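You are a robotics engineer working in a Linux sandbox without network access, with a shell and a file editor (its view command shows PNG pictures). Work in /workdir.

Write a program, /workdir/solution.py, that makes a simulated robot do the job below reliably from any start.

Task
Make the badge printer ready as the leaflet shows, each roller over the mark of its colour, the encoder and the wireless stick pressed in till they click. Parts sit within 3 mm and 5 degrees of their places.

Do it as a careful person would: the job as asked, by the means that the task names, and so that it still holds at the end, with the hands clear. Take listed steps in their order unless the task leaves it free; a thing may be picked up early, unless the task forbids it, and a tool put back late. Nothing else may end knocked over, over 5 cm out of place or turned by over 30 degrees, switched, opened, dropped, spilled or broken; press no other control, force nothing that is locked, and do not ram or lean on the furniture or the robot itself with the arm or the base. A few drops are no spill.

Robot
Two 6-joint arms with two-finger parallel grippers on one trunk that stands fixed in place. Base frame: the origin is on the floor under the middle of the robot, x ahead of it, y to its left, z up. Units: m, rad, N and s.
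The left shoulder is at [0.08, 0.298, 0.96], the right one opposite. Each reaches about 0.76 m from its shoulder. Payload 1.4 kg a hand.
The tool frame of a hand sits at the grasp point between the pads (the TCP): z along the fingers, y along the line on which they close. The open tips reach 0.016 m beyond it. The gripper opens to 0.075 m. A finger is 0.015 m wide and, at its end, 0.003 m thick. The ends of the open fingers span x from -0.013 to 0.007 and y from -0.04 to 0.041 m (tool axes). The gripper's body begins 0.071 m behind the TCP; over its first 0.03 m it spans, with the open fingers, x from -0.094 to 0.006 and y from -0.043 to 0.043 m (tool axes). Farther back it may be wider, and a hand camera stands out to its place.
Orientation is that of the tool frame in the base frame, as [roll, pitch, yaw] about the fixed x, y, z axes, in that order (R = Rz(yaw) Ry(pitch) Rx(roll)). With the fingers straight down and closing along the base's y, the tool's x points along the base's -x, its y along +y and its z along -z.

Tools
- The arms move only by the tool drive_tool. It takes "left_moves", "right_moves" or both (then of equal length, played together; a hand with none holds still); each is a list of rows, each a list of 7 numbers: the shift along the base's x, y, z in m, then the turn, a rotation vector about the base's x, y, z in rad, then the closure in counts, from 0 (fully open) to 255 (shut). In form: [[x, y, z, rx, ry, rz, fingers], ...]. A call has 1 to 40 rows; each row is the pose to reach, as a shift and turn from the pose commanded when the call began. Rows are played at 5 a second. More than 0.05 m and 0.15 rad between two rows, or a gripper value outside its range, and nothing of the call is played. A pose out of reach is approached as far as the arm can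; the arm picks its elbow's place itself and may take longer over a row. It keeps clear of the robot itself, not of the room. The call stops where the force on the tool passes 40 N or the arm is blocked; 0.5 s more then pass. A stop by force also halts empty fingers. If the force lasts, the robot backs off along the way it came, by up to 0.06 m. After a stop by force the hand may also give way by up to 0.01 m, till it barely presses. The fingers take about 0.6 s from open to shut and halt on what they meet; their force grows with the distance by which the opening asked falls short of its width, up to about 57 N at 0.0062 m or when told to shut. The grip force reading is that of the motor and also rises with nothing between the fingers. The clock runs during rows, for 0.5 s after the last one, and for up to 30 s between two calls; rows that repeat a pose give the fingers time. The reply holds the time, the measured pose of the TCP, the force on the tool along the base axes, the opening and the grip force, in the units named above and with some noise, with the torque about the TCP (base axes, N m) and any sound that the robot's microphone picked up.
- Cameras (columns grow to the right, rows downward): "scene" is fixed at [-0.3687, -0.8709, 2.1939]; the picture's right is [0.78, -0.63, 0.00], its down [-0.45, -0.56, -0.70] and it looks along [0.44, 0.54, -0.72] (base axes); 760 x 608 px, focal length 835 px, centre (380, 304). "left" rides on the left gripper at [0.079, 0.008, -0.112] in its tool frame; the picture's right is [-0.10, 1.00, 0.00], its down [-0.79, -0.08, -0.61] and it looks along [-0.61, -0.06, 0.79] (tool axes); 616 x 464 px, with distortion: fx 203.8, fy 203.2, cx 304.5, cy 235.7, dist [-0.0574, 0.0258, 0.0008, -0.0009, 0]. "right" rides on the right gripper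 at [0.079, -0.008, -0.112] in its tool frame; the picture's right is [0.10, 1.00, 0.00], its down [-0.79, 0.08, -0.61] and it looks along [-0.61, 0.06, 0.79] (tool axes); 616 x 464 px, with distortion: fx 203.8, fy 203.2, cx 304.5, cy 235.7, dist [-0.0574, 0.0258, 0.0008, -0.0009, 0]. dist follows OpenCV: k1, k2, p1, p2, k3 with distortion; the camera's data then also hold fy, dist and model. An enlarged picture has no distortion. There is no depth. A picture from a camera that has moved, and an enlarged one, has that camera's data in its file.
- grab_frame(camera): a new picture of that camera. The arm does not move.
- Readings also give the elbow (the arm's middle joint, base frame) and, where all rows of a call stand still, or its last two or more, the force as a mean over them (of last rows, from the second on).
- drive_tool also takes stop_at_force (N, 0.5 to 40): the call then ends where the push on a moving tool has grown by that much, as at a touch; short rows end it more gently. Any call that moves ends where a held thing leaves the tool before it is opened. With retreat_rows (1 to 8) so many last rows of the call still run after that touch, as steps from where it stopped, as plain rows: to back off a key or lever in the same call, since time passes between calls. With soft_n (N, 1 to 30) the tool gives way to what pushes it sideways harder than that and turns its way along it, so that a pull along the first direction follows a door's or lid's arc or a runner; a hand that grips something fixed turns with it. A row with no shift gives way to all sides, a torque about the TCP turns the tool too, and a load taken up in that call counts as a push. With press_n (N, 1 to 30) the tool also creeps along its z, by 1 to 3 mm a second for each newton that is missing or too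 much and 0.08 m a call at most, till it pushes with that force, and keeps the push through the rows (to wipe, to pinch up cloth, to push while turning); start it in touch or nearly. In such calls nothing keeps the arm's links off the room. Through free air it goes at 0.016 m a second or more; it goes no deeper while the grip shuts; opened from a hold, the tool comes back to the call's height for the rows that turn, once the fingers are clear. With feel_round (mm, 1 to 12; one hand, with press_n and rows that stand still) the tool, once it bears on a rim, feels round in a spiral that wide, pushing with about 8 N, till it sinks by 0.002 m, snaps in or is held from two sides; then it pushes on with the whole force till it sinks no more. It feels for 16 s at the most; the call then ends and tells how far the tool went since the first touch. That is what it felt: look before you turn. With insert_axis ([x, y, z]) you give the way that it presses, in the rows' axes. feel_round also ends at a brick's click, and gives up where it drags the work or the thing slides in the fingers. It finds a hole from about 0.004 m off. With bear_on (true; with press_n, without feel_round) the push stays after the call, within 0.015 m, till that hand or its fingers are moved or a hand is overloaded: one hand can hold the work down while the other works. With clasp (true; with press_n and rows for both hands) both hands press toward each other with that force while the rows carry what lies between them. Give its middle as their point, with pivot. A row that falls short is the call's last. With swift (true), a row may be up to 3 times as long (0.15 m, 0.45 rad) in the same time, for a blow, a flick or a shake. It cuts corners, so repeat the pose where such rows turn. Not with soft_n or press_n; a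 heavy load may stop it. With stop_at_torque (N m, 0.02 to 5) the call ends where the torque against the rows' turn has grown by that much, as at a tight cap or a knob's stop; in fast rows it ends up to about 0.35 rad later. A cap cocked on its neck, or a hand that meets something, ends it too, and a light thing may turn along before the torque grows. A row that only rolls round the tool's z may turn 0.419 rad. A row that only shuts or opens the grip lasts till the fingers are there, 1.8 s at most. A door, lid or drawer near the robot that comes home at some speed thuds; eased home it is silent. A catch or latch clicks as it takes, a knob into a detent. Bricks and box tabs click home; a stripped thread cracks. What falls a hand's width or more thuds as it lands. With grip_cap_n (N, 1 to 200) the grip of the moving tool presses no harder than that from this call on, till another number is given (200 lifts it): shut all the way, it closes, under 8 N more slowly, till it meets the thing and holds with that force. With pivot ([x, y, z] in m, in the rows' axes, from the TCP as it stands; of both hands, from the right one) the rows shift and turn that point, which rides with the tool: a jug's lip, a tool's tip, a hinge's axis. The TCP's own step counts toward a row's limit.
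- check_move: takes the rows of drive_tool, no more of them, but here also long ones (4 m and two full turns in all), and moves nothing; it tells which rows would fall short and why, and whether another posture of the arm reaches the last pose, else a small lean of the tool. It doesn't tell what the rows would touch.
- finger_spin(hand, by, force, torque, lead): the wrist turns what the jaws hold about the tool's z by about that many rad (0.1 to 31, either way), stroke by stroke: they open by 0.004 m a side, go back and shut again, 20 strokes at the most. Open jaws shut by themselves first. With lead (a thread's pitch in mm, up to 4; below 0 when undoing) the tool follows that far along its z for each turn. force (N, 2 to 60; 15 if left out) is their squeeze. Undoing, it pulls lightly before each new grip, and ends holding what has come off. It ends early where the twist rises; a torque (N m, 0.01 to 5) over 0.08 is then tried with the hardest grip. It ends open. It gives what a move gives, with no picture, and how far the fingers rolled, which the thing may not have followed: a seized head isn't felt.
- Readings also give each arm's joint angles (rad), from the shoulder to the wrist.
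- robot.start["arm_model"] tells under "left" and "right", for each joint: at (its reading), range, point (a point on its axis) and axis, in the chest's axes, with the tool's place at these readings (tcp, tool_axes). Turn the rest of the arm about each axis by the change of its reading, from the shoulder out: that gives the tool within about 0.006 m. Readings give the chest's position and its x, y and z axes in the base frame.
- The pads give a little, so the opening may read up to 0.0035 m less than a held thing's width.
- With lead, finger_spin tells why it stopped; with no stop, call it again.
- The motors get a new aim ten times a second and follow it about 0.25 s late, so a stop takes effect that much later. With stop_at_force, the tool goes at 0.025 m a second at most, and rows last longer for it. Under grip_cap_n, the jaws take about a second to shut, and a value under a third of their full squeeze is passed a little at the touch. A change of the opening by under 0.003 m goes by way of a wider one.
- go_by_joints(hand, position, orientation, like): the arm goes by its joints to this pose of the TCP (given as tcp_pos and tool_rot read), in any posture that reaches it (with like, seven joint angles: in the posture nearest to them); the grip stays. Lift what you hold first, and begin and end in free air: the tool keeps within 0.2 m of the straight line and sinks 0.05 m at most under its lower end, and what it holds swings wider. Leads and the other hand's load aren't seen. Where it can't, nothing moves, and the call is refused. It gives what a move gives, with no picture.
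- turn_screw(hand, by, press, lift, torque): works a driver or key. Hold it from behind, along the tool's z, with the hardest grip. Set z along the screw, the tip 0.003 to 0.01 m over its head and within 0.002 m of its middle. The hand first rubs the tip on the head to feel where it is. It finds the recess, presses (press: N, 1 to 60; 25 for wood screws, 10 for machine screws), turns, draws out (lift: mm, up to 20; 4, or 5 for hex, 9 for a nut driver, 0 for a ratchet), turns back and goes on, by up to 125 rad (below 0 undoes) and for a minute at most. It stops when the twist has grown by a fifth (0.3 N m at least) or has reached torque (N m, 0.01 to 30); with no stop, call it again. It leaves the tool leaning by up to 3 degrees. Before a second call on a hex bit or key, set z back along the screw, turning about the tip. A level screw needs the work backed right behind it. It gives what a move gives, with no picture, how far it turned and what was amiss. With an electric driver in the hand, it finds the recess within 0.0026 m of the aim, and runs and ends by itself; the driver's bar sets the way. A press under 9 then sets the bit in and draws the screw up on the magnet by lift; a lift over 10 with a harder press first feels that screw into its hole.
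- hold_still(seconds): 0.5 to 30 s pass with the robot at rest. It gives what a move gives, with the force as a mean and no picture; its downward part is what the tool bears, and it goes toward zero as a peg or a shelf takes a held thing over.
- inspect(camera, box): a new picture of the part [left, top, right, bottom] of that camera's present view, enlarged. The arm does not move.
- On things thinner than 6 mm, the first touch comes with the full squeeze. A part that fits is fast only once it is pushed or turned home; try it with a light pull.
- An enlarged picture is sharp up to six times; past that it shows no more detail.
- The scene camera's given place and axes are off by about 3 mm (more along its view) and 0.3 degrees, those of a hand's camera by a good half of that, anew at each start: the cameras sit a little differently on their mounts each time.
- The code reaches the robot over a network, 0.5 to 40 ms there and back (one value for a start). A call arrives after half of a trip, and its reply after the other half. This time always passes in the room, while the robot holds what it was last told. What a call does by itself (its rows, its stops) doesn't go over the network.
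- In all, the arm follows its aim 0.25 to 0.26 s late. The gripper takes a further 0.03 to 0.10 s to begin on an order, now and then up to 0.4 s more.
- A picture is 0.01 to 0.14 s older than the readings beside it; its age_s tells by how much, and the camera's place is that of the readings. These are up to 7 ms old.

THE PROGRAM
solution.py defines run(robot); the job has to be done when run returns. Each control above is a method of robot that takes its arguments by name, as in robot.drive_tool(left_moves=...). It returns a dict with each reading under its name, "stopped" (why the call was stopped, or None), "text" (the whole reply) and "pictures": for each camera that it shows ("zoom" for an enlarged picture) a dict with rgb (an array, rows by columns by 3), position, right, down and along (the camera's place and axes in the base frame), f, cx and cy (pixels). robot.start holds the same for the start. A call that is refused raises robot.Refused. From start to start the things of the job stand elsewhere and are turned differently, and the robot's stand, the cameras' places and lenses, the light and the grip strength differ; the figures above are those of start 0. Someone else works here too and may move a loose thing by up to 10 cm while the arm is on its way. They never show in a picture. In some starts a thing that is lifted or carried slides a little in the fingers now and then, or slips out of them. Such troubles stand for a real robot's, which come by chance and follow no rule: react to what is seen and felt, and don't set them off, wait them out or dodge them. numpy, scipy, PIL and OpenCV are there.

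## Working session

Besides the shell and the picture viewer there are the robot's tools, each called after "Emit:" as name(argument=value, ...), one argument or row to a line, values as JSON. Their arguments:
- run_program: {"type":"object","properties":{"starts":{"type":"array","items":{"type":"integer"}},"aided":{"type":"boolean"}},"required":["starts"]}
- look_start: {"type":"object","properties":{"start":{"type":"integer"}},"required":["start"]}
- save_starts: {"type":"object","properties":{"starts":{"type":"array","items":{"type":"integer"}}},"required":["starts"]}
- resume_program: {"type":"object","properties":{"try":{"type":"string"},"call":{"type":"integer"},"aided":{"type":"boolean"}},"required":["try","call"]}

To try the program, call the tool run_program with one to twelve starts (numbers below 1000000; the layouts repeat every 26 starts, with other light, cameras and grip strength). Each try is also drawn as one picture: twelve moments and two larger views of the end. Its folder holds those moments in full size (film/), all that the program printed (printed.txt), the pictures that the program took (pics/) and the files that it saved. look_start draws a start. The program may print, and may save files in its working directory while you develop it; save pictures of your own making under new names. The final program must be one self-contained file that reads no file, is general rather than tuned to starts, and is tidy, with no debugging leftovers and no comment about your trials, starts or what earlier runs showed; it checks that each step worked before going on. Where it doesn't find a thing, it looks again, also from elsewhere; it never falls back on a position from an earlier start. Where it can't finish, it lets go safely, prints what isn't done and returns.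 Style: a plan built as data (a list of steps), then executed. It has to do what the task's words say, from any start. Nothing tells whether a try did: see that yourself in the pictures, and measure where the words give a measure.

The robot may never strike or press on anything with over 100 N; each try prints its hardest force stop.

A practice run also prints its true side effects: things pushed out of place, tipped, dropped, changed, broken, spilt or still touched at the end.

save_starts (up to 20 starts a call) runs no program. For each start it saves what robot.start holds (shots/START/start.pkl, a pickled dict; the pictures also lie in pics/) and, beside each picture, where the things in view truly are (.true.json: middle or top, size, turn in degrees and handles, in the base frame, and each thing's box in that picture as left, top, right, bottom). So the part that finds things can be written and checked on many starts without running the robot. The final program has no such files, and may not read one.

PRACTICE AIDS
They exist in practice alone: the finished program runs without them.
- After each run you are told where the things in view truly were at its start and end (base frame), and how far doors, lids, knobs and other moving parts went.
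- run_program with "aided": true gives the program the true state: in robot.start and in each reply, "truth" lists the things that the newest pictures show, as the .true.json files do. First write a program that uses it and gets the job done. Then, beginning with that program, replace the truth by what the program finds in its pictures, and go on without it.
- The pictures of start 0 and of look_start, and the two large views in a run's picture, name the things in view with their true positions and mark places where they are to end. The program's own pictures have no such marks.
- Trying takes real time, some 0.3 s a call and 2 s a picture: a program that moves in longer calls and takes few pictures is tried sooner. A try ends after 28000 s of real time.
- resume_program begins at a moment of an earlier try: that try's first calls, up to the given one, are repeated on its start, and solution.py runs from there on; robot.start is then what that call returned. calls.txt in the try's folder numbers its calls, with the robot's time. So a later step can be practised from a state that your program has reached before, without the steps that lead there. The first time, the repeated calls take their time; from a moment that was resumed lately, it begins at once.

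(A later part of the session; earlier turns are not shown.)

```bash
cd /workdir/dev; cat src/a_geom.py src/b_arm.py src/d_things.py
```

```text
from contextlib import suppress
from copy import copy
from functools import lru_cache
from heapq import heappop, heappush
from itertools import islice, product, takewhile

import cv2
import numpy as np
from numpy.linalg import inv, norm

MM = 1e-3
DEG = np.pi / 180
UP = np.array([0.0, 0.0, 1.0])
TABLE = 0.74


# ---------------------------------------------------------------- rigid motions

def turn(vector):
    """Rotation matrix of a rotation vector."""
    return cv2.Rodrigues(np.asarray(vector, float))[0]


def unturn(rotation):
    """Rotation vector of a rotation matrix."""
    m = rotation[:3, :3]
    axis = 0.5 * np.array([m[2, 1] - m[1, 2], m[0, 2] - m[2, 0], m[1, 0] - m[0, 1]])
    sine, cosine = norm(axis), 0.5 * (np.trace(m) - 1)
    if cosine < -0.99:
        return cv2.Rodrigues(np.ascontiguousarray(m))[0].ravel()
    return axis * (np.arctan2(sine, cosine) / sine if sine > 1e-12 else 1.0)


def frame(place=(0, 0, 0), rotation=None):
    pose = np.eye(4)
    pose[:3, 3] = place
    if rotation is not None:
        pose[:3, :3] = rotation
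    return pose


def flat(x, y, z, yaw=0.0):
    """Pose of something that stands level."""
    return frame((x, y, z), turn((0, 0, yaw)))


def nudge(step):
    """Pose of a six-vector: a shift, then a rotation vector."""
    return frame(step[:3], turn(step[3:]))


def offset(a, b):
    """The six-vector that leads from pose a to pose b, in the axes of a."""
    d = inv(a) @ b
    return np.r_[d[:3, 3], unturn(d)]


def adjoint(pose):
    """Carries six-vectors from the axes of a pose to those of its parent."""
    r, (x, y, z) = pose[:3, :3], pose[:3, 3]
    a = np.zeros((6, 6))
    a[:3, :3] = a[3:, 3:] = r
    a[:3, 3:] = np.array([[0, -z, y], [z, 0, -x], [-y, x, 0]]) @ r
    return a


def carry(pose, points):
    return np.asarray(points) @ pose[:3, :3].T + pose[:3, 3]


def carry_each(poses, points):
    return points @ poses[..., :3, :3].swapaxes(-1, -2) + poses[..., None, :3, 3]


def shifted(pose, shift):
    return frame(pose[:3, 3] + shift, pose[:3, :3])


def heading(pose):
    return np.arctan2(pose[1, 0], pose[0, 0])


def unit(v):
    return v / np.maximum(norm(v, axis=-1, keepdims=True), 1e-12)


def spread(mm, degrees):
    """Covariance of a six-vector from standard deviations."""
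    return np.diag(np.r_[np.ones(3) * mm * MM, np.ones(3) * degrees * DEG] ** 2)


# ---------------------------------------------------------------- shapes

# Colours relative to the table top; None where the colour is not known.
PAINTS = {
    "table": (1.0, 1.0, 1.0), "deck": (0.34, 0.34, 0.37), "black": (0.2, 0.2, 0.21),
    "grey": (0.62, 0.64, 0.7), "slate": (0.38, 0.42, 0.48), "beige": (1.2, 1.18, 1.13),
    "white": (1.3, 1.3, 1.3), "teal": (0.24, 0.8, 0.85), "red": (1.08, 0.3, 0.27),
    "blue": (0.3, 0.68, 1.28), "yellow": (1.35, 1.12, 0.3), "gold": (1.0, 0.78, 0.25),
    "orange": (1.3, 0.65, 0.15), "wood": (0.98, 0.72, 0.48), "purple": (0.8, 0.27, 0.65),
    "cyan": (0.2, 0.85, 1.15), "pink": (1.0, 0.2, 0.55), "olive": (0.62, 0.7, 0.56),
    "steel": None,
}
PAINT_NAMES = list(PAINTS)
PAINT_RGB = np.array([c or (np.nan,) * 3 for c in PAINTS.values()])


class Solid:
    """A convex outline (mm) drawn out along one of the axes; it may taper to a second outline."""

    def __init__(self, outline, axis, span, paint, fillet=0.0, smooth=False, taper=None):
        count = len(outline)
        across = [k for k in range(3) if k != axis]
        low, high = np.zeros((2, count, 3))
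        low[:, across], high[:, across] = outline, outline if taper is None else taper
        low[:, axis], high[:, axis] = min(span), max(span)
        low, high = low * MM, high * MM
        walls = unit(np.cross(np.roll(low, -1, 0) - low, high - low))
        walls *= np.sign(np.sum(walls * (low - low.mean(0)), 1))[:, None]
        cap = np.tile(np.eye(3)[axis], (count, 1))
        self.corners = np.r_[low, high]
        self.normals = np.r_[walls, -cap[:1], cap[:1]]
        self.levels = np.sum(self.normals * np.r_[low, low[:1], high[:1]], 1)
        self.paint, self.fillet = PAINT_NAMES.index(paint), fillet * MM
        none = np.zeros((count, 1))
        self.edges = np.r_[np.c_[low, high, walls, np.roll(walls, 1, 0), none + smooth],
                           np.c_[low, np.roll(low, -1, 0), walls, -cap, none],
                           np.c_[high, np.roll(high, -1, 0), walls, cap, none]]

    def moved(self, pose):
        solid, r, e = copy(self), pose[:3, :3].T, self.edges
        solid.corners, solid.normals = carry(pose, self.corners), self.normals @ r
        solid.levels = self.levels + solid.normals @ pose[:3, 3]
        solid.edges = np.c_[carry(pose, e[:, :3]), carry(pose, e[:, 3:6]), e[:, 6:9] @ r, e[:, 9:12] @ r, e[:, 12:]]
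        return solid


def span(extent):
    return (-extent, extent) if np.isscalar(extent) else extent


def box(x, y, z, paint, **more):
    """A box; each extent is a half width or a pair of bounds."""
    (x0, x1), (y0, y1) = span(x), span(y)
    return Solid([(x0, y0), (x1, y0), (x1, y1), (x0, y1)], 2, span(z), paint, **more)


def rod(axis, centre, radius, extent, paint, sides=20):
    angles = (np.arange(sides) + 0.5) * 2 * np.pi / sides
    outline = np.c_[np.cos(angles), np.sin(angles)] * radius * 1.006 + centre
    return Solid(outline, axis, span(extent), paint, smooth=True)


def both(extent):
    return [extent, (-extent[1], -extent[0])]


def lip(inner, width, z, bevel, side, centre=0.0):
    """Outline of a wall that is bevelled on its inner side."""
    points = [(inner, z[0]), (inner + width, z[0]), (inner + width, z[1]),
              (inner + bevel[0], z[1]), (inner, z[1] - bevel[1])]
    return [(centre + side * u, v) for u, v in points]


def rim(x, y, half_x, half_y, width, z, bevel, paint):
    """Four bevelled walls round an opening."""
    along_x = (x - half_x - width, x + half_x + width)
    along_y = (y - half_y - width, y + half_y + width)
    return ([Solid(lip(half_x, width, z, bevel, s, x), 1, along_y, paint) for s in (1, -1)]
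            + [Solid(lip(half_y, width, z, bevel, s, y), 0, along_x, paint) for s in (1, -1)])


class Shape:
    """A rigid union of convex solids."""

    def __init__(self, solids):
        self.solids = solids
        self.normals = np.concatenate([s.normals for s in solids]).astype(np.float32)
        self.levels = np.concatenate([s.levels for s in solids]).astype(np.float32)
        sizes = [len(s.levels) for s in solids]
        self.first = np.cumsum([0] + sizes[:-1])
        self.owner = np.repeat(np.arange(len(solids)), sizes)
        self.paints = np.array([s.paint for s in solids])
        self.corners = np.concatenate([s.corners for s in solids])
        self.low, self.high = self.corners.min(0), self.corners.max(0)
        self.middle = (self.low + self.high) / 2
        self.radius = norm(self.high - self.low) / 2
        pieces = []
        for solid in solids:
            for edge in solid.edges:
                a, b = edge[:3], edge[3:6]
                length = norm(b - a)
                if length < 0.4 * MM + 2 * solid.fillet:
                    continue
                trim = solid.fillet / length
                cuts = np.linspace(trim, 1 - trim, int(length / 0.02) + 2)[:, None]
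                ends = a + cuts * (b - a)
                pieces += [np.r_[p, q, edge[6:], solid.fillet] for p, q in zip(ends, ends[1:])]
        self.edges = np.array(pieces)

    def cast(self, eye, rays):
        """Distance, face normal and paint where unit rays from the eye first meet the shape."""
        distance = np.full(len(rays), np.inf)
        normal, paint = np.zeros((len(rays), 3)), np.zeros(len(rays), int)
        towards = self.middle - eye
        near = np.flatnonzero(towards @ towards - (rays @ towards) ** 2 < self.radius ** 2)
        if len(near):
            slope = self.normals @ rays[near].T.astype(np.float32)
            slope[np.abs(slope) < 1e-9] = 1e-9
            reach = (self.levels - self.normals @ eye).astype(np.float32)[:, None] / slope
            entries = np.where(slope < 0, reach, -np.inf)
            enter = np.maximum.reduceat(entries, self.first)
            leave = np.minimum.reduceat(np.where(slope > 0, reach, np.inf), self.first)
            enter[(enter > leave) | (enter < 0)] = np.inf
            solid, nearest = enter.argmin(0), enter.min(0)
            face = np.where(self.owner[:, None] == solid, entries, -np.inf).argmax(0)
            distance[near], normal[near], paint[near] = nearest, self.normals[face], self.paints[solid]
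        return distance, normal, paint

    def gap(self, points):
        """Lower bound of the distance of points from the shape; negative inside."""
        heights = self.normals @ points.T.astype(np.float32) - self.levels[:, None]
        return np.maximum.reduceat(heights, self.first).min(0)

    def skin(self, point, reach):
        """Points on the surface round a point."""
        found = []
        for solid in self.solids:
            low, high = solid.corners.min(0), solid.corners.max(0)
            marks = [np.linspace(a, b, int((b - a) / 0.002) + 2) for a, b in zip(low, high)]
            points = np.stack(np.meshgrid(*marks), -1).reshape(-1, 3)
            found.append(points[norm(points - point, axis=1) < reach])
        points = np.concatenate(found)
        return points[np.abs(self.gap(points)) < 0.1 * MM].astype(np.float32)


def cast(scene, eye, rays):
    """Like Shape.cast for a list of (shape, pose); a ray that meets nothing shows the table."""
    distance = np.full(len(rays), np.inf)
    normal, paint = np.tile(UP, (len(rays), 1)), np.zeros(len(rays), int)
    for shape, pose in scene:
        r = pose[:3, :3]
        d, n, p = shape.cast((eye - pose[:3, 3]) @ r, rays @ r)
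        nearer = d < distance
        distance[nearer], normal[nearer], paint[nearer] = d[nearer], n[nearer] @ r.T, p[nearer]
    return distance, normal, paint


def room(points, radii, wanted, obstacles):
    """For each set of balls, the least share of its wanted room that a ball has (at most 1)."""
    share = np.minimum((points[..., 2] - TABLE - radii) / wanted, 1.0)
    radii, wanted = np.broadcast_to(radii, share.shape), np.broadcast_to(wanted, share.shape)
    low, high = points.reshape(-1, 3).min(0), points.reshape(-1, 3).max(0)
    for shape, pose in obstacles:
        middle = carry(pose, shape.middle)
        if norm(middle - np.clip(middle, low, high)) < shape.radius + 0.08:
            local = carry(inv(pose), points)
            near = np.all(np.abs(local - shape.middle) < (shape.high - shape.low) / 2 + (radii + wanted)[..., None], -1)
            if near.any():
                share[near] = np.minimum(share[near], (shape.gap(local[near]) - radii[near]) / wanted[near])
    return share.min(-1)


# ---------------------------------------------------------------- the arms

SIDES = {"left": 1, "right": -1}
SHOULDER = np.array([0.06, 0.3, 0.96])
SHOULDER_OFFSET, UPPER_ARM, FOREARM, WRIST = 0.02, 0.264, 0.2523, 0.074
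TOOL_OFFSET = np.array([0.044, 0.0, 0.1664])
# Joint angles are counted from the arm that stands straight up, about these axes.
JOINT_AXES = (2, 1, 1, 1, 0, 2)
JOINT_LOW = np.array([-2.58, -1.536, 0.0, -1.295, -1.536, -2.059])
JOINT_HIGH = np.array([2.58, 2.059, 2.814, 1.776, 1.536, 2.059])
FULL_GAP = 0.075
PAD = np.array([0.5, 0.0, 10.5]) * MM


def spin(axis, angles):
    """Poses turned by some angles about one of the axes."""
    i, j = (axis + 1) % 3, (axis + 2) % 3
    poses = np.tile(np.eye(4), np.shape(angles) + (1, 1))
    poses[..., i, i] = poses[..., j, j] = np.cos(angles)
    poses[..., j, i], poses[..., i, j] = np.sin(angles), -np.sin(angles)
    return poses


def links(side, joints):
    """The frames behind each of the six joints, and that of the tool."""
    steps = (SHOULDER * (1, side, 1), (SHOULDER_OFFSET, 0, 0), (0, 0, UPPER_ARM),
             (0, 0, FOREARM), (0, 0, WRIST), (0, 0, 0))
    pose, frames = np.eye(4), []
    for k, (step, axis) in enumerate(zip(steps, JOINT_AXES)):
        pose = pose @ frame(step) @ spin(axis, joints[..., k])
        frames.append(pose)
    return frames + [pose @ frame(TOOL_OFFSET)]


def twists(frames):
    """The six-vectors by which the joints move the hand, in the axes of the room."""
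    return np.array([adjoint(pose)[:, 3 + axis] for pose, axis in zip(frames, JOINT_AXES)]).T


def postures(side, poses):
    """Joint angles for tool poses; out of reach, the elbow is straight."""
    r, place = poses[..., :3, :3], poses[..., :3, 3]
    wrist = place - r @ TOOL_OFFSET - SHOULDER * (1, side, 1)
    swing = np.arctan2(wrist[..., 1], wrist[..., 0])
    outward = np.stack([np.cos(swing), np.sin(swing), 0 * swing], -1)
    across = np.cross(UP, outward)
    lean = np.sum(r[..., 2] * across, -1)
    link = unit(r[..., 2] - lean[..., None] * across)
    hub = wrist - WRIST * link
    out, height = np.sum(hub * outward, -1) - SHOULDER_OFFSET, hub[..., 2]
    cosine = (out ** 2 + height ** 2 - UPPER_ARM ** 2 - FOREARM ** 2) / (2 * UPPER_ARM * FOREARM)
    bend = np.arccos(np.clip(cosine, -1, 1))
    lift = np.arctan2(out, height) - np.arctan2(FOREARM * np.sin(bend), UPPER_ARM + FOREARM * np.cos(bend))
    pitch = np.arctan2(np.sum(link * outward, -1), link[..., 2]) % (2 * np.pi)
    x0 = np.cross(across, link)
    roll = np.arctan2(np.sum(r[..., 0] * np.cross(r[..., 2], x0), -1), np.sum(r[..., 0] * x0, -1))
    return np.stack([swing, lift, bend, pitch - lift - bend, -np.arcsin(np.clip(lean, -1, 1)), roll], -1)


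def strain(joints):
    """The cost of postures near a joint's end or at full stretch; infinite where too near."""
    room = np.minimum(joints - JOINT_LOW, JOINT_HIGH - joints) / DEG
    least, easy = np.array([5, 5, 18, 5, 5, 5]), np.array([15, 15, 48, 15, 15, 15])
    cost = np.clip((easy - room) / (easy - least), 0, None) ** 2 @ (1, 1, 4, 1, 1, 1)
    return np.where(np.all(room > least, -1), cost, np.inf)


def hand_rotation(yaw, tilt, roll=0.0):
    """The tool's axes, with the fingers leaning toward yaw by tilt; unless it is rolled, the camera looks that way."""
    return turn((0, 0, yaw)) @ turn((0, -tilt, 0)) @ np.diag([-1.0, 1.0, -1.0]) @ turn((0, 0, roll))


def from_angles(angles):
    roll, pitch, yaw = angles
    return turn((0, 0, yaw)) @ turn((0, pitch, 0)) @ turn((roll, 0, 0))


def to_angles(r):
    return [float(np.arctan2(r[2, 1], r[2, 2])), float(-np.arcsin(np.clip(r[2, 0], -1, 1))),
            float(np.arctan2(r[1, 0], r[0, 0]))]


# Cuts through a shut finger, from the root to the tip: z, the bounds in x, the bounds in y (mm).
FINGER = np.array([(-62, -94, 6, 4, 25), (-51, -56, 5.6, 4, 25.2), (-10.5, -29.4, 6.5, 0.9, 7.3), (16, -5.1, 6, 0, 2.9)])
HAND_BODY = Shape([box((-96, 8), 62, (-88, -50), "black"), rod(2, (-44, 0), 30, (-200, -88), "black", 8)])


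@lru_cache(maxsize=None)
def fingers(gap_mm):
    """The outer parts of both fingers at an opening."""
    def cut(row, side):
        _, x0, x1, y0, y1 = row
        return [(x, side * (y + gap_mm / 2)) for x, y in ((x0, y0), (x1, y0), (x1, y1), (x0, y1))]
    shape = Shape([Solid(cut(a, side), 2, (a[0], b[0]), "black", taper=cut(b, side))
                   for a, b in zip(FINGER[1:], FINGER[2:]) for side in (1, -1)])
    heights = shape.edges[:, [2, 5]]
    shape.edges = shape.edges[(np.ptp(heights, axis=1) > 0.1 * MM) | (heights[:, 0] > 0.015)]
    return shape


@lru_cache(maxsize=None)
def hand_balls(gap_mm):
    """Balls that outline the hand: place in the tool's axes, radius, and the room each should have."""
    balls = []
    for z in (16, 12, 8, 3, -3, -10.5, -19, -28, -39, -51, -57):
        x0, x1, *faces = (np.interp(z, FINGER[:, 0], FINGER[:, k]) for k in range(1, 5))
        for x in np.linspace(x0, x1, 3 + (z < 5) + (z < -15)):
            balls += [(x, side * (y + gap_mm / 2), z, 0, 2.5 + 0.05 * (16 - z)) for y in faces for side in (1, -1)]
    half = max(43, 25 + gap_mm / 2)
    balls += [(x, y, z, 0, 8) for x in np.linspace(-96, 8, 5) for y in np.linspace(-half, half, 5) for z in (-62, -88)]
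    balls += [(x, 0, -121, 7, 8) for x in (10, 35, 60)] + [(86, y, -121, 16, 9) for y in (-9, 9)]
    balls += [(-44, 0, -105, 32, 10), (-44, 0, -135, 32, 10), (-44, 0, -166, 42, 12)]
    return np.array(balls) * MM


# ---------------------------------------------------------------- the things of the job
# All measures in mm. The printer's x points away from its front, its y to the catcher's end.
# A part has the printer's axes when it is in place; its origin is the middle of its bottom.

DECK = 62
HOPPER_Y, CATCHER_Y, ROLLER_Y, SOCKET_X = -131, 130, 26, -48


def tray(half_x, half_y, height, wall, floor, paint):
    return ([box(half_x, half_y, (0, floor), paint)]
            + [box(x, half_y, (0, height), paint) for x in both((half_x - wall, half_x))]
            + [box(half_x, y, (0, height), paint) for y in both((half_y - wall, half_y))])


def bearings(half_y, notch_y, foot, floor, top, paint):
    """Two walls, each with two bevelled notches for the rollers' axles."""
    a, b, bevel = notch_y - 3.5, notch_y + 3.5, top - 4.1
    middle = [(-a, foot), (a, foot), (a, bevel), (a - 2.9, top), (2.9 - a, top), (-a, bevel)]
    end = np.array([(b, foot), (half_y, foot), (half_y, top), (b + 2.9, top), (b, bevel)])
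    return [solid for x in both((30.5, 37.1)) for solid in
            [Solid(outline, 0, x, paint) for outline in (middle, end, end * (-1, 1))]
            + [box(x, y, (foot, floor), paint) for y in both((a, b))]]


def printer_solids():
    solids = [box(66, 188, (5.6, 56.7), "beige", fillet=6), box(62, 184, (56.7, DECK), "deck", fillet=1.5)]
    solids += [box(26, y, (DECK, DECK + 0.2), paint) for y, paint in zip(both((20, 32)), ("red", "blue"))]
    solids += rim(0, 0, 43.7, 73.6, 2.7, (DECK, DECK + 6.1), (1.5, 3), "black")
    solids += rim(0, 0, 15.3, 9.3, 2.1, (DECK, DECK + 7), (1.2, 2), "grey")
    solids += rim(0, HOPPER_Y, 30.5, 47, 3.2, (DECK, DECK + 9), (2, 4), "grey")
    solids += rim(0, CATCHER_Y, 30.5, 48.5, 3.1, (DECK, DECK + 7), (2, 4), "teal")
    solids += rim(SOCKET_X, CATCHER_Y, 2.6, 6.4, 3, (DECK, DECK + 9), (1, 1), "steel")
    solids += bearings(46, ROLLER_Y, DECK, DECK + 10, DECK + 23, "grey")
    lips = (DECK, DECK + 38)
    for side, y in zip((1, -1), both((56, 68.7))):
        solids += [box(29.4, y, (DECK, DECK + 27), "grey"), Solid(lip(65.4, 3.3, lips, (2.2, 5), side), 0, span(32.7), "grey")]
        solids += [Solid(lip(29.4, 3.3, lips, (2.2, 5), s), 1, y, "grey") for s in (1, -1)]
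    solids += [box((-66.2, -66), (-60, 140), (16.8, 46.3), "black"), box((-66.35, -66), (-24, 29), (22.5, 41), "olive")]
    return solids + [box((-66.2, -66), (-93.9 - 9 * k, -90.1 - 9 * k), (19.7, 43.7), "black") for k in range(8)]


def roller_solids(radius, paint):
    return [rod(0, (0, 0), radius, 28, paint), rod(0, (0, 0), 3, 38, "steel", 8)]


def cassette_solids():
    ribbon = [((-9.5, 9.5), "cyan")] + [(y, "yellow") for y in both((9.5, 28.5))] + [(y, "pink") for y in both((28.5, 36))]
    return (tray(29, 65, 28, 2.5, 1.5, "black") + [box(25.2, y, (1.5, 2), paint) for y, paint in ribbon]
            + [rod(0, (y, 15), 12, 26.5, "purple") for y in (48, -48)])


def hopper_solids():
    return ([box(30, 46.4, (0, 3), "slate")] + [box(30, y, (0, 52), "slate") for y in both((44.4, 46.4))]
            + [box(x, y, (0, 52), "slate") for x in both((28, 30)) for y in both((15.3, 46.4))])


def holds(axis, width, xs, ys, zs, cost=0.0, slews=(), banks=()):
    """Places where the pads may meet a part, closing along one of its axes; the first cost least.

    At need the pads may be off its faces by some degrees, about the upright (slew) or the level (bank)."""
    skews = list(product(*([0] + [side * angle for angle in angles for side in (1, -1)] for angles in (slews, banks))))[1:]
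    return [(np.array([x, y, z]) * MM, axis, width * MM, cost + 0.15 * ((xs.index(x) + 1) // 2 + (ys.index(y) + 1) // 2 + zs.index(z)), skews)
            for x in xs for y in ys for z in zs]


def face(half_x, half_y, z, *paints, y=0):
    """A level rectangle by which a thing can be spotted, and the thing's stance."""
    return np.array([0, y, z]) * MM, np.array([half_x, half_y]) * MM, paints, np.eye(4)


def flank(shape, paints, stance):
    """The face that the pieces of some paints turn upward in some stance."""
    corners = carry(stance, np.concatenate([s.corners for s in shape.solids if PAINT_NAMES[s.paint] in paints]))
    low, high = corners.min(0), corners.max(0)
    return np.r_[(low + high)[:2] / 2, high[2]], (high - low)[:2] / 2, paints, stance


class Thing:
    """Something in the room, the parts that it holds and, once it has been seen, its pose and that sighting's merit."""

    def __init__(self, name, solids, faces, load=(), bulk=None):
        self.name, self.shape, self.faces = name, Shape(solids), faces
        self.block = Shape([box(*zip(self.shape.low / MM, self.shape.high / MM), "table")])
        self.outline, self.bulk = self.block.edges[:, :3], bulk or self.block
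        about = self.bulk.edges[:, :3] - self.bulk.middle
        self.core = self.bulk.middle + np.r_[about * (1, 1, 0.4), about * 0.4]
        self.load = {part: frame(np.array(place) * MM) for part, place in load}
        self.pose, self.merit, self.fell_at = None, 0.0, None

    def loaded(self):
        """The shape and the faces of the thing together with what it holds."""
        places = {part: place if part.pose is None else inv(self.pose) @ part.pose for part, place in self.load.items()}
        solids = [solid.moved(place) for part, place in places.items() for solid in part.shape.solids]
        faces = [(carry(place, centre), *rest) for part, place in places.items() for centre, *rest in part.faces]
        return Shape(self.shape.solids + solids) if solids else self.shape, self.faces + faces

    def correct(self, step):
        if self.pose is not None:
            self.pose = self.pose @ nudge(step)


class Part(Thing):
    """A thing to be fitted to another, and its weight (N).

    It meets its guides at some height over its seat, which catch it from some distance,
    it may be let go at some heights and leaning outward by some degrees, it may take some force to click,
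    and it may be stood on end or tumble."""

    def __init__(self, name, solids, top, weight, base, place, guide, catch, grips,
                 drops=(0, 3), leans=(0,), click=0, stances=(0,), tumbles=False):
        super().__init__(name, solids, [top])
        self.weight, self.base, self.place = weight, base, frame(np.array(place) * MM)
        self.guide, self.catch, self.drops = guide * MM, catch * MM, np.array(drops) * MM
        self.leans, self.stances = spin(1, -np.radians(leans)), spin(0, np.radians(stances))
        self.holds, self.click, self.tumbles = grips, click, tumbles
        self.handled, self.misses, self.shoves, self.skids, self.bad_holds = False, 0, 0, 0, []

    def seat(self):
        return self.base.pose @ self.place

    def fall(self):
        """From now on the part may lie on other things or, unless it is flat or round, on its side."""
        if self.fell_at is None and self.tumbles:
            sides = np.array([spin(axis, np.pi / 2) for axis in (0, 1)])
            self.faces = self.faces + [flank(self.shape, self.faces[0][2], stance) for stance in sides]
            self.stances = np.concatenate([self.stances, sides])
        self.fell_at = self.pose[:3, 3]


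def make_parts(printer):
    knob, wall = dict(slews=(10, 20, 30, 40), banks=(10,)), dict(cost=0.5, slews=(10, 20, 30), banks=(10, 20, 30))
    hopper = Part("hopper", hopper_solids(), face(30, 46.4, 52, "slate"), 0.8, printer, (0, HOPPER_Y, DECK), 9, 2.2,
                  holds(0, 60, (0,), (31, -31), (38,), cost=0.3)
                  + holds(1, 2, (0, 15, -15), (45.4, -45.4), (40,), cost=0.5)
                  + holds(1, 31.1, (27, -27), (30.85, -30.85), (40,), cost=1.5, slews=(10, 20)), tumbles=True)
    return [
        Part("feed roller", roller_solids(11, "red"), face(28, 11, 0, "red"),
             0.3, printer, (0, ROLLER_Y, DECK + 13), 13, 2.4,
             holds(1, 22, (0, 8, -8), (0,), (2, 3.5)) + holds(0, 56, (0,), (0, 4, -4), (10, 11.5), cost=1.5)),
        Part("cleaning roller", roller_solids(8, "blue"), face(28, 8, 0, "blue"),
             0.2, printer, (0, -ROLLER_Y, DECK + 13), 13, 2.4,
             holds(1, 16, (0, 8, -8), (0,), (1.5, 3)) + holds(0, 56, (0,), (0, 4, -4), (9.5, 11), cost=1.5)),
        Part("encoder", [box(15, 9, (0, 20), "yellow")], face(15, 9, 20, "yellow"), 0.1, printer, (0, 0, DECK), 7, 1.3,
             holds(1, 18, (0,), (0,), (17, 19), **knob) + holds(0, 30, (0,), (0,), (17, 19), **knob),
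             click=10, tumbles=True),
        Part("ribbon cassette", cassette_solids(), face(29, 65, 28, "purple", "yellow", "cyan"),
             0.8, printer, (0, 0, DECK + 27), 11, 2.2,
             holds(0, 58, (0,), (0, 20, -20, 38, -38), (17,))
             + holds(1, 29, (0, 12, -12), (50.5, -50.5), (17,), cost=1.0)),
        Part("hood", [box(43, 73, (0, 62), "teal"), box(7, 28, (59, 80), "black", fillet=3)], face(43, 73, 62, "teal"),
             1.6, printer, (0, 0, DECK), 38, 2.2,
             holds(1, 56, (0,), (0,), (72,)) + holds(0, 14, (0,), (0, 12, -12, 20, -20), (72,), **knob)),
        hopper,
        Part("card stack", [box(27, 43, (0, 20), "white")], face(27, 43, 20, "white"), 1.2, hopper, (0, 0, 3), 49, 1.1,
             holds(0, 54, (0,), (0, 8, -8, 18, -18, 30, -30), (15.5, 18), slews=(9, 18), banks=(10,))
             + holds(2, 20, (12, -12), (0, 20, -20), (10,), cost=1.0),
             drops=(24, 30, 36, 42), leans=(0, 5), stances=(0, 90, -90), tumbles=True),
        Part("card weight", [box(26, 41, (0, 8), "gold"), box(5, 14, (6, 20), "gold", fillet=1.5)], face(26, 41, 8, "gold"),
             2.9, hopper, (0, 0, 23), 29, 1.8,
             holds(1, 28, (0,), (0,), (17.5,), **knob) + holds(0, 10, (0,), (0,), (17.5,), **knob), drops=(0, 6, 12)),
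        Part("hopper lid", [box(27.5, 43.9, (0, 6), "teal"), box(30, 46.4, (6, 8.5), "teal"),
                            box(5, 18, (6.5, 23), "black", fillet=2)], face(30, 46.4, 8.5, "teal"),
             0.5, hopper, (0, 0, 46), 6, 1.1, holds(1, 36, (0,), (0,), (18,), **knob) + holds(0, 10, (0,), (0,), (18,), **knob)),
        Part("catcher", tray(30, 48, 28, 2.6, 2.5, "beige"), face(30, 48, 28, "beige"),
             0.4, printer, (0, CATCHER_Y, DECK), 7, 2.2,
             holds(0, 60, (0,), (0, 18, -18, 34, -34), (19,))
             + holds(1, 2.6, (0, 15, -15), (46.7, -46.7), (19, 25), **wall)
             + holds(0, 2.6, (28.7, -28.7), (0, 18, -18, 32, -32), (19, 25), **wall)),
        Part("wireless stick", [box(4.5, 9, (9, 38), "orange", fillet=1), box(2.25, 6, (0, 9), "steel")],
             face(4.5, 9, 38, "orange"), 0.1, printer, (SOCKET_X, CATCHER_Y, DECK), 9, 1.3,
             holds(1, 18, (0,), (0,), (28, 33)) + holds(0, 9, (0,), (0,), (28, 33))
             + holds(1, 18, (5, -5), (0,), (28, 33), cost=1.5) + holds(2, 38, (2, -2), (0,), (19,), cost=2.0),
             click=17, stances=(90, -90), tumbles=True),
    ]


def make_holders(parts):
    return [
        Thing("roller rest", [box(42, 46, (0, 4), "wood")] + bearings(44, 24, 4, 14, 24, "wood"), [face(42, 46, 4, "wood")],
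              [(parts["feed roller"], (0, -24, 17)), (parts["cleaning roller"], (0, 24, 17))]),
        Thing("stick stand", [box(16.5, 14.3, (0, 10), "wood")] + rim(0, 0, 2.6, 6.4, 5.1, (10, 18.5), (2, 2), "wood"),
              [face(16.5, 14.3, 10, "wood")], [(parts["wireless stick"], (0, 0, 10))]),
    ]


def make_printer():
    return Thing("printer", printer_solids(), [face(26, 6, DECK, "red", y=ROLLER_Y), face(26, 6, DECK, "blue", y=-ROLLER_Y)],
                 bulk=Shape([box(66, 188, (0, DECK), "beige")]))


def make_leaflet():
    return Thing("leaflet", [Solid([(-96, 0), (-92, 0), (60, 263), (56, 265)], 1, span(210), "white")], [])
```

```bash
cd /workdir/dev; cat src/f_plan.py
```

```text
# ---------------------------------------------------------------- choosing grasps

HALF_TURN = spin(2, np.pi)
DETOUR, AWKWARD, HANDY = 2.5, 4.0, 0.38
PICK_SPARES, PLACE_SPARES = (0.018, 0.012, 0.008), (0.009, 0.005, 0.003)
HAND_CORNERS = np.array([(-96, 43, -62), (-96, -43, -62), (100, 20, -112), (100, -20, -112), (0, 0, 16)]) * MM


def awkwardness(arm, tools, lift):
    """The cost of the arm's postures at some poses of the tool, and of lifting it from there."""
    steep, camera_low = -tools[..., 2, 2], -tools[..., 2, 0]
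    fair = (steep > -0.1) & (np.min(tools[..., 2, :3] @ HAND_CORNERS.T, -1) + tools[..., 2, 3] > TABLE)
    cost = np.where(fair, 1.5 * (1 - steep) + np.clip(camera_low - 0.5, 0, None), np.inf)
    cost[fair] += np.maximum(*(strain(arm.joints_for(frame(UP * height) @ tools[fair])) for height in (0, lift)))
    return cost


def jaws(tools, skin):
    """Where the fingers of some tools would meet the skin of a part, along their y."""
    local = carry_each(inv(tools).astype(np.float32), skin) / MM
    x, y, z = np.moveaxis(local, -1, 0)
    between = (z < FINGER[-1, 0] - 1) & (x < FINGER[-1, 2]) & (x > np.interp(z, FINGER[:, 0], FINGER[:, 1])) & (np.abs(y) < 38)
    return np.array([np.where(between, side * y, -99).max(1) for side in (1, -1)]) * MM


class Grasps:
    """Ways to grip a part, and their costs. Of each there is the tool's pose in the part's axes and the width
    between the pads, first as they meet it and then once it has turned flat against them."""

    def __init__(self, rows):
        self.met, self.met_widths, self.held, self.held_widths, self.costs = (np.array(column) for column in zip(*rows))

    @classmethod
    def of(cls, part, arms=()):
        """The grasps that meet a part's faces squarely, and slewed or banked ones that suit some arms where it is.

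        Those cost more that are like a hold with which the part did not go in."""
        tilts = spin(1, np.arange(-90, 91, 5) * DEG) @ np.diag([-1.0, 1, -1, 1]) @ frame(-PAD)
        rows = []
        for point, axis, width, cost, skews in part.holds:
            towards = spin(1, (axis == 2) * np.sign(point[0]) * np.pi / 2)
            squares = frame(point) @ towards @ spin(2, np.array([0, np.pi]) + (axis != 1) * np.pi / 2)[:, None]
            held = (squares @ tilts).reshape(-1, 4, 4)
            rows += [(tool, width, tool, width, cost) for tool in held]
            if arms and skews:
                slews, banks = np.transpose(skews)[..., None, None]
                met = (squares @ spin(2, slews * DEG) @ spin(0, banks * DEG) @ tilts).reshape(-1, 4, 4)
                costs = np.repeat(cost + 0.8 + np.abs(slews) / 20 + np.abs(banks) / 8, len(held))
                totals = costs + np.min([awkwardness(arm, part.pose @ met, LIFT) for arm in arms], 0)
                chosen = np.argsort(totals)[:min(np.isfinite(totals).sum(), 600)]
                rows += [(met[k] @ frame((0, (a - b) / 2, 0)), max(round(a + b, 3), width) + 0.001, held[k % len(held)], width, costs[k])
                         for k, a, b in zip(chosen, *jaws(met[chosen], part.shape.skin(point, 0.05)))
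                         if 0.8 * width < a + b < FULL_GAP - 0.007]
        grasps = cls(rows)
        for bad in part.bad_holds:
            grasps.costs += DETOUR * np.exp(-norm(np.abs(grasps.held[:, :3, 2]) - np.abs(bad[2, :3]), axis=1) / 0.5)
        return grasps


class Station:
    """A pose at which an arm takes or leaves a part, and what each grasp costs there; at a seat, how far the part falls."""

    def __init__(self, arm, part, grasps, pose, obstacles, taking, cost=0.0, drop=None):
        self.arm, self.part, self.grasps, self.pose, self.obstacles, self.drop = arm, part, grasps, pose, obstacles, drop
        if taking:
            self.tools, self.widths, self.spares, self.own = pose @ grasps.met, grasps.met_widths, PICK_SPARES, [(part.shape, pose)]
        else:
            self.tools, self.widths, self.spares, self.own = pose @ grasps.held, grasps.held_widths, PLACE_SPARES, []
        self.costs = cost + awkwardness(arm, self.tools, LIFT if drop is None else part.guide + 0.012 - drop)
        self.gaps = np.zeros(len(self.costs))

    def roofed(self, chosen, gap):
        """Whether the part lies over a fingertip in some grasps, so that the hand cannot come and go from above."""
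        eye = self.pose[:3, 3] + 3 * UP
        rays = carry_each(self.tools[chosen], PAD + np.outer((0.5, -0.5), (0, gap, 0))).reshape(-1, 3) - eye
        return np.any((cast([(self.part.shape, self.pose)], eye, unit(rays))[0] < norm(rays, axis=1)).reshape(-1, 2), 1)

    def examine(self, chosen):
        """Adds the cost of crowding to some grasps, and settles how wide their fingers open."""
        chosen = chosen[(self.gaps[chosen] == 0) & np.isfinite(self.costs[chosen])]
        for width in set(self.widths[chosen]):
            some = chosen[self.widths[chosen] == width]
            gaps, joints = np.minimum(width + np.array(self.spares), FULL_GAP), self.arm.joints_for(self.tools[some])
            shares = np.minimum([self.arm.room(joints, gap, self.obstacles + self.own) for gap in gaps],
                                self.arm.room(joints, width, self.obstacles))
            tried = np.where(shares > 0.25, 4 * (1 - shares) ** 2, np.inf) + 0.15 * np.arange(len(gaps))[:, None]
            self.costs[some] += np.where(self.roofed(some, gaps[0] + 0.003), np.inf, tried.min(0))
            self.gaps[some] = gaps[tried.argmin(0)]


class Move:
    """One carrying of a part between two stations, with the grasp that suits both best."""

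    def __init__(self, source, target, bound=np.inf):
        self.source, self.target, self.arm, grasps = source, target, source.arm, source.grasps
        while True:
            costs = grasps.costs + source.costs + target.costs
            order = np.argsort(costs)[:20]
            best, self.cost = order[0], costs[order[0]]
            if self.cost >= bound:
                self.cost = np.inf
                break
            if source.gaps[best] and target.gaps[best]:
                break
            order = order[costs[order] < bound]
            source.examine(order)
            target.examine(order[np.isfinite(source.costs[order])])
        self.met, self.held, self.gap = grasps.met[best], grasps.held[best], source.gaps[best]
        self.met_width, self.held_width = grasps.met_widths[best], grasps.held_widths[best]


def best_move(sources, targets, bound=np.inf):
    best = None
    for source in sources:
        for target in targets:
            if target.arm is source.arm:
                move = Move(source, target, bound)
                if move.cost < bound:
                    best, bound = move, move.cost
    return best


def move_to(sources, spot, bound=np.inf):
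    return best_move(sources, [Station(s.arm, s.part, s.grasps, spot, s.obstacles, False) for s in sources], bound)


def seat_stations(arms, part, grasps, obstacles):
    """The part at its seat, either way round, or a little above to be let fall into it."""
    return [Station(arm, part, grasps, shifted(part.seat() @ lean @ flip, UP * drop), obstacles, False, 0.3 * rank + leaning, drop)
            for rank, drop in enumerate(part.drops) for leaning, lean in enumerate(part.leans)
            for arm in arms for flip in (np.eye(4), HALF_TURN)]


def freedom(part, poses, things, ground, caution=1.0):
    """For poses on the table, all in one stance, the share of its wanted room that a part has; none far from the other things."""
    low, high = part.shape.low, part.shape.high
    outline = np.array(list(product(*(np.linspace(a, b, int((b - a) / 0.02) + 2) for a, b in zip(low, high)))))
    heights = carry(poses[0], outline)[:, 2]
    outlines = carry_each(poses, outline[heights < heights.min() + MM]) + UP * 1.002
    blocks = [(thing.block, shifted(thing.pose, UP)) for thing in things if thing is not part]
    edge = cv2.convexHull(ground.astype(np.float32))[:, 0]
    inward = unit((np.roll(edge, -1, 0) - edge) @ [[0, 1], [-1, 0]])
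    among = np.all(outlines.mean(1)[:, :2] @ inward.T - np.sum(edge * inward, 1) > 0.6 * caution * norm(high[:2]), 1)
    return np.where(among, room(outlines, 0.0, 0.018 * caution, blocks), -np.inf)


def free_spots(part, things, ground):
    """Poses among some points known to be on the table where a part can be set down."""
    places = list(product(*(np.arange(low, high, 0.025) for low, high in zip(ground.min(0), ground.max(0)))))
    found = []
    for stance in part.stances:
        height = TABLE - carry(stance, part.shape.corners)[:, 2].min()
        poses = np.array([frame((x, y, height)) for x, y in places])[:, None] @ spin(2, np.arange(16) * np.pi / 8) @ stance
        poses = poses.reshape(-1, 4, 4)
        found.append(poses[freedom(part, poses, things, ground) >= 1])
    return np.concatenate(found)


def plan_move(part, arms, things, ground, far_ahead=True):
    """The best move toward the seat: straight there, or to a spot on the table for a new grasp."""
    others = [thing for thing in things if thing is not part]
    obstacles = [(thing.shape, thing.pose) for thing in others]
    best, bound = None, np.inf
    square, spots = Grasps.of(part), free_spots(part, others, ground)
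    for askew in (False, True):
        grasps = Grasps.of(part, arms) if askew else square
        sources = [Station(arm, part, grasps, part.pose, obstacles, True) for arm in arms]
        best = best_move(sources, seat_stations(arms, part, grasps, obstacles), bound) or best
        bound = best.cost if best else np.inf
        if bound > DETOUR + 0.5:
            seats = seat_stations(arms, part, square, obstacles)
            best = detour(part, sources, seats, obstacles, spots, bound) or best
        bound = best.cost if best else np.inf
        if bound < AWKWARD:
            break
    if best is None and far_ahead:
        distances = np.array([norm(spots[:, :2, 3] - arm.shoulder[:2, 3], axis=1) for arm in arms])
        costs, moved = hope(sources, spots) + 10 * np.abs(distances - HANDY).min(0), copy(part)
        for moved.pose in spots[np.argsort(costs)[:min(np.isfinite(costs).sum(), 300):25]]:
            move = move_to(sources, moved.pose)
            if move and plan_move(moved, arms, others, ground, False):
                return move
    return best


def hope(stations, spots):
    """For each of some spots, the least cost that a move between it and one of the stations may have."""
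    least, grasps = np.full(len(spots), np.inf), stations[0].grasps
    for arm in dict.fromkeys(station.arm for station in stations):
        own = [station for station in stations if station.arm is arm]
        for station in own:
            station.examine(np.argsort(grasps.costs + station.costs)[:1500])
        costs = grasps.costs + np.min([np.where(station.gaps, station.costs, np.inf) for station in own], 0)
        order = np.argsort(costs)[:np.isfinite(costs).sum()]
        firsts = np.unique(np.round(grasps.held[order, :3, :3], 2) + 0.0, axis=0, return_index=True)[1]
        for k in order[np.sort(firsts)[:70]]:
            least = np.minimum(least, costs[k] + awkwardness(arm, spots @ grasps.held[k], LIFT))
    return least


def detour(part, sources, seats, obstacles, spots, bound):
    """The best move to one of some spots from which the part can go on to its seat; its cost is that of both."""
    extra = DETOUR + 0.5 * norm(spots[:, :3, 3] - part.pose[:3, 3], axis=1)
    hopes, best = extra + hope(seats, spots), None
    spots, extra, hopes = (column[hopes < bound] for column in (spots, extra, hopes))
    hopes += hope(sources, spots)
    for count, n in enumerate(np.argsort(hopes)[:400]):
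        if hopes[n] >= bound - count / 200:
            break
        onward = best_move([Station(source.arm, part, seats[0].grasps, spots[n], obstacles, True)
                            for source in sources], seats, bound - extra[n])
        there = onward and move_to(sources, spots[n], bound - extra[n] - onward.cost)
        if there:
            best = there
            best.cost = bound = extra[n] + there.cost + onward.cost
    return best


def plan_release(arm, things, ground, wanted, to_seat):
    """Where an arm can best leave a part as it holds it: at the seat if asked to, or else on the table near a pose.

    A part that has swung in the fingers may be set down on its edge, with the hand as it was when it took it."""
    part = arm.held
    present, first = (Grasps([(inv(hold), arm.gap) * 2 + (0.0,)]) for hold in (arm.hold, arm.first_hold))
    obstacles = [(thing.shape, thing.pose) for thing in things if thing is not part]

    def best(stations):
        for station in stations:
            station.examine(np.zeros(1, int))
        return min((station for station in stations if np.isfinite(station.costs[0])), key=lambda s: s.costs[0], default=None)

    def on_table(grasps):
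        spots = free_spots(part, things, ground)
        costs = 10 * norm(spots[:, :2, 3] - wanted[:2, 3], axis=1) + 3 * norm(spots[:, :3, :3] - wanted[:3, :3], axis=(1, 2))
        order = np.argsort(costs + awkwardness(arm, spots @ grasps.held[0], LIFT))[:200]
        return best([Station(arm, part, grasps, spots[n], obstacles, False, costs[n]) for n in order])

    return to_seat and best(seat_stations([arm], part, present, obstacles)) or on_table(present) or on_table(first)
```

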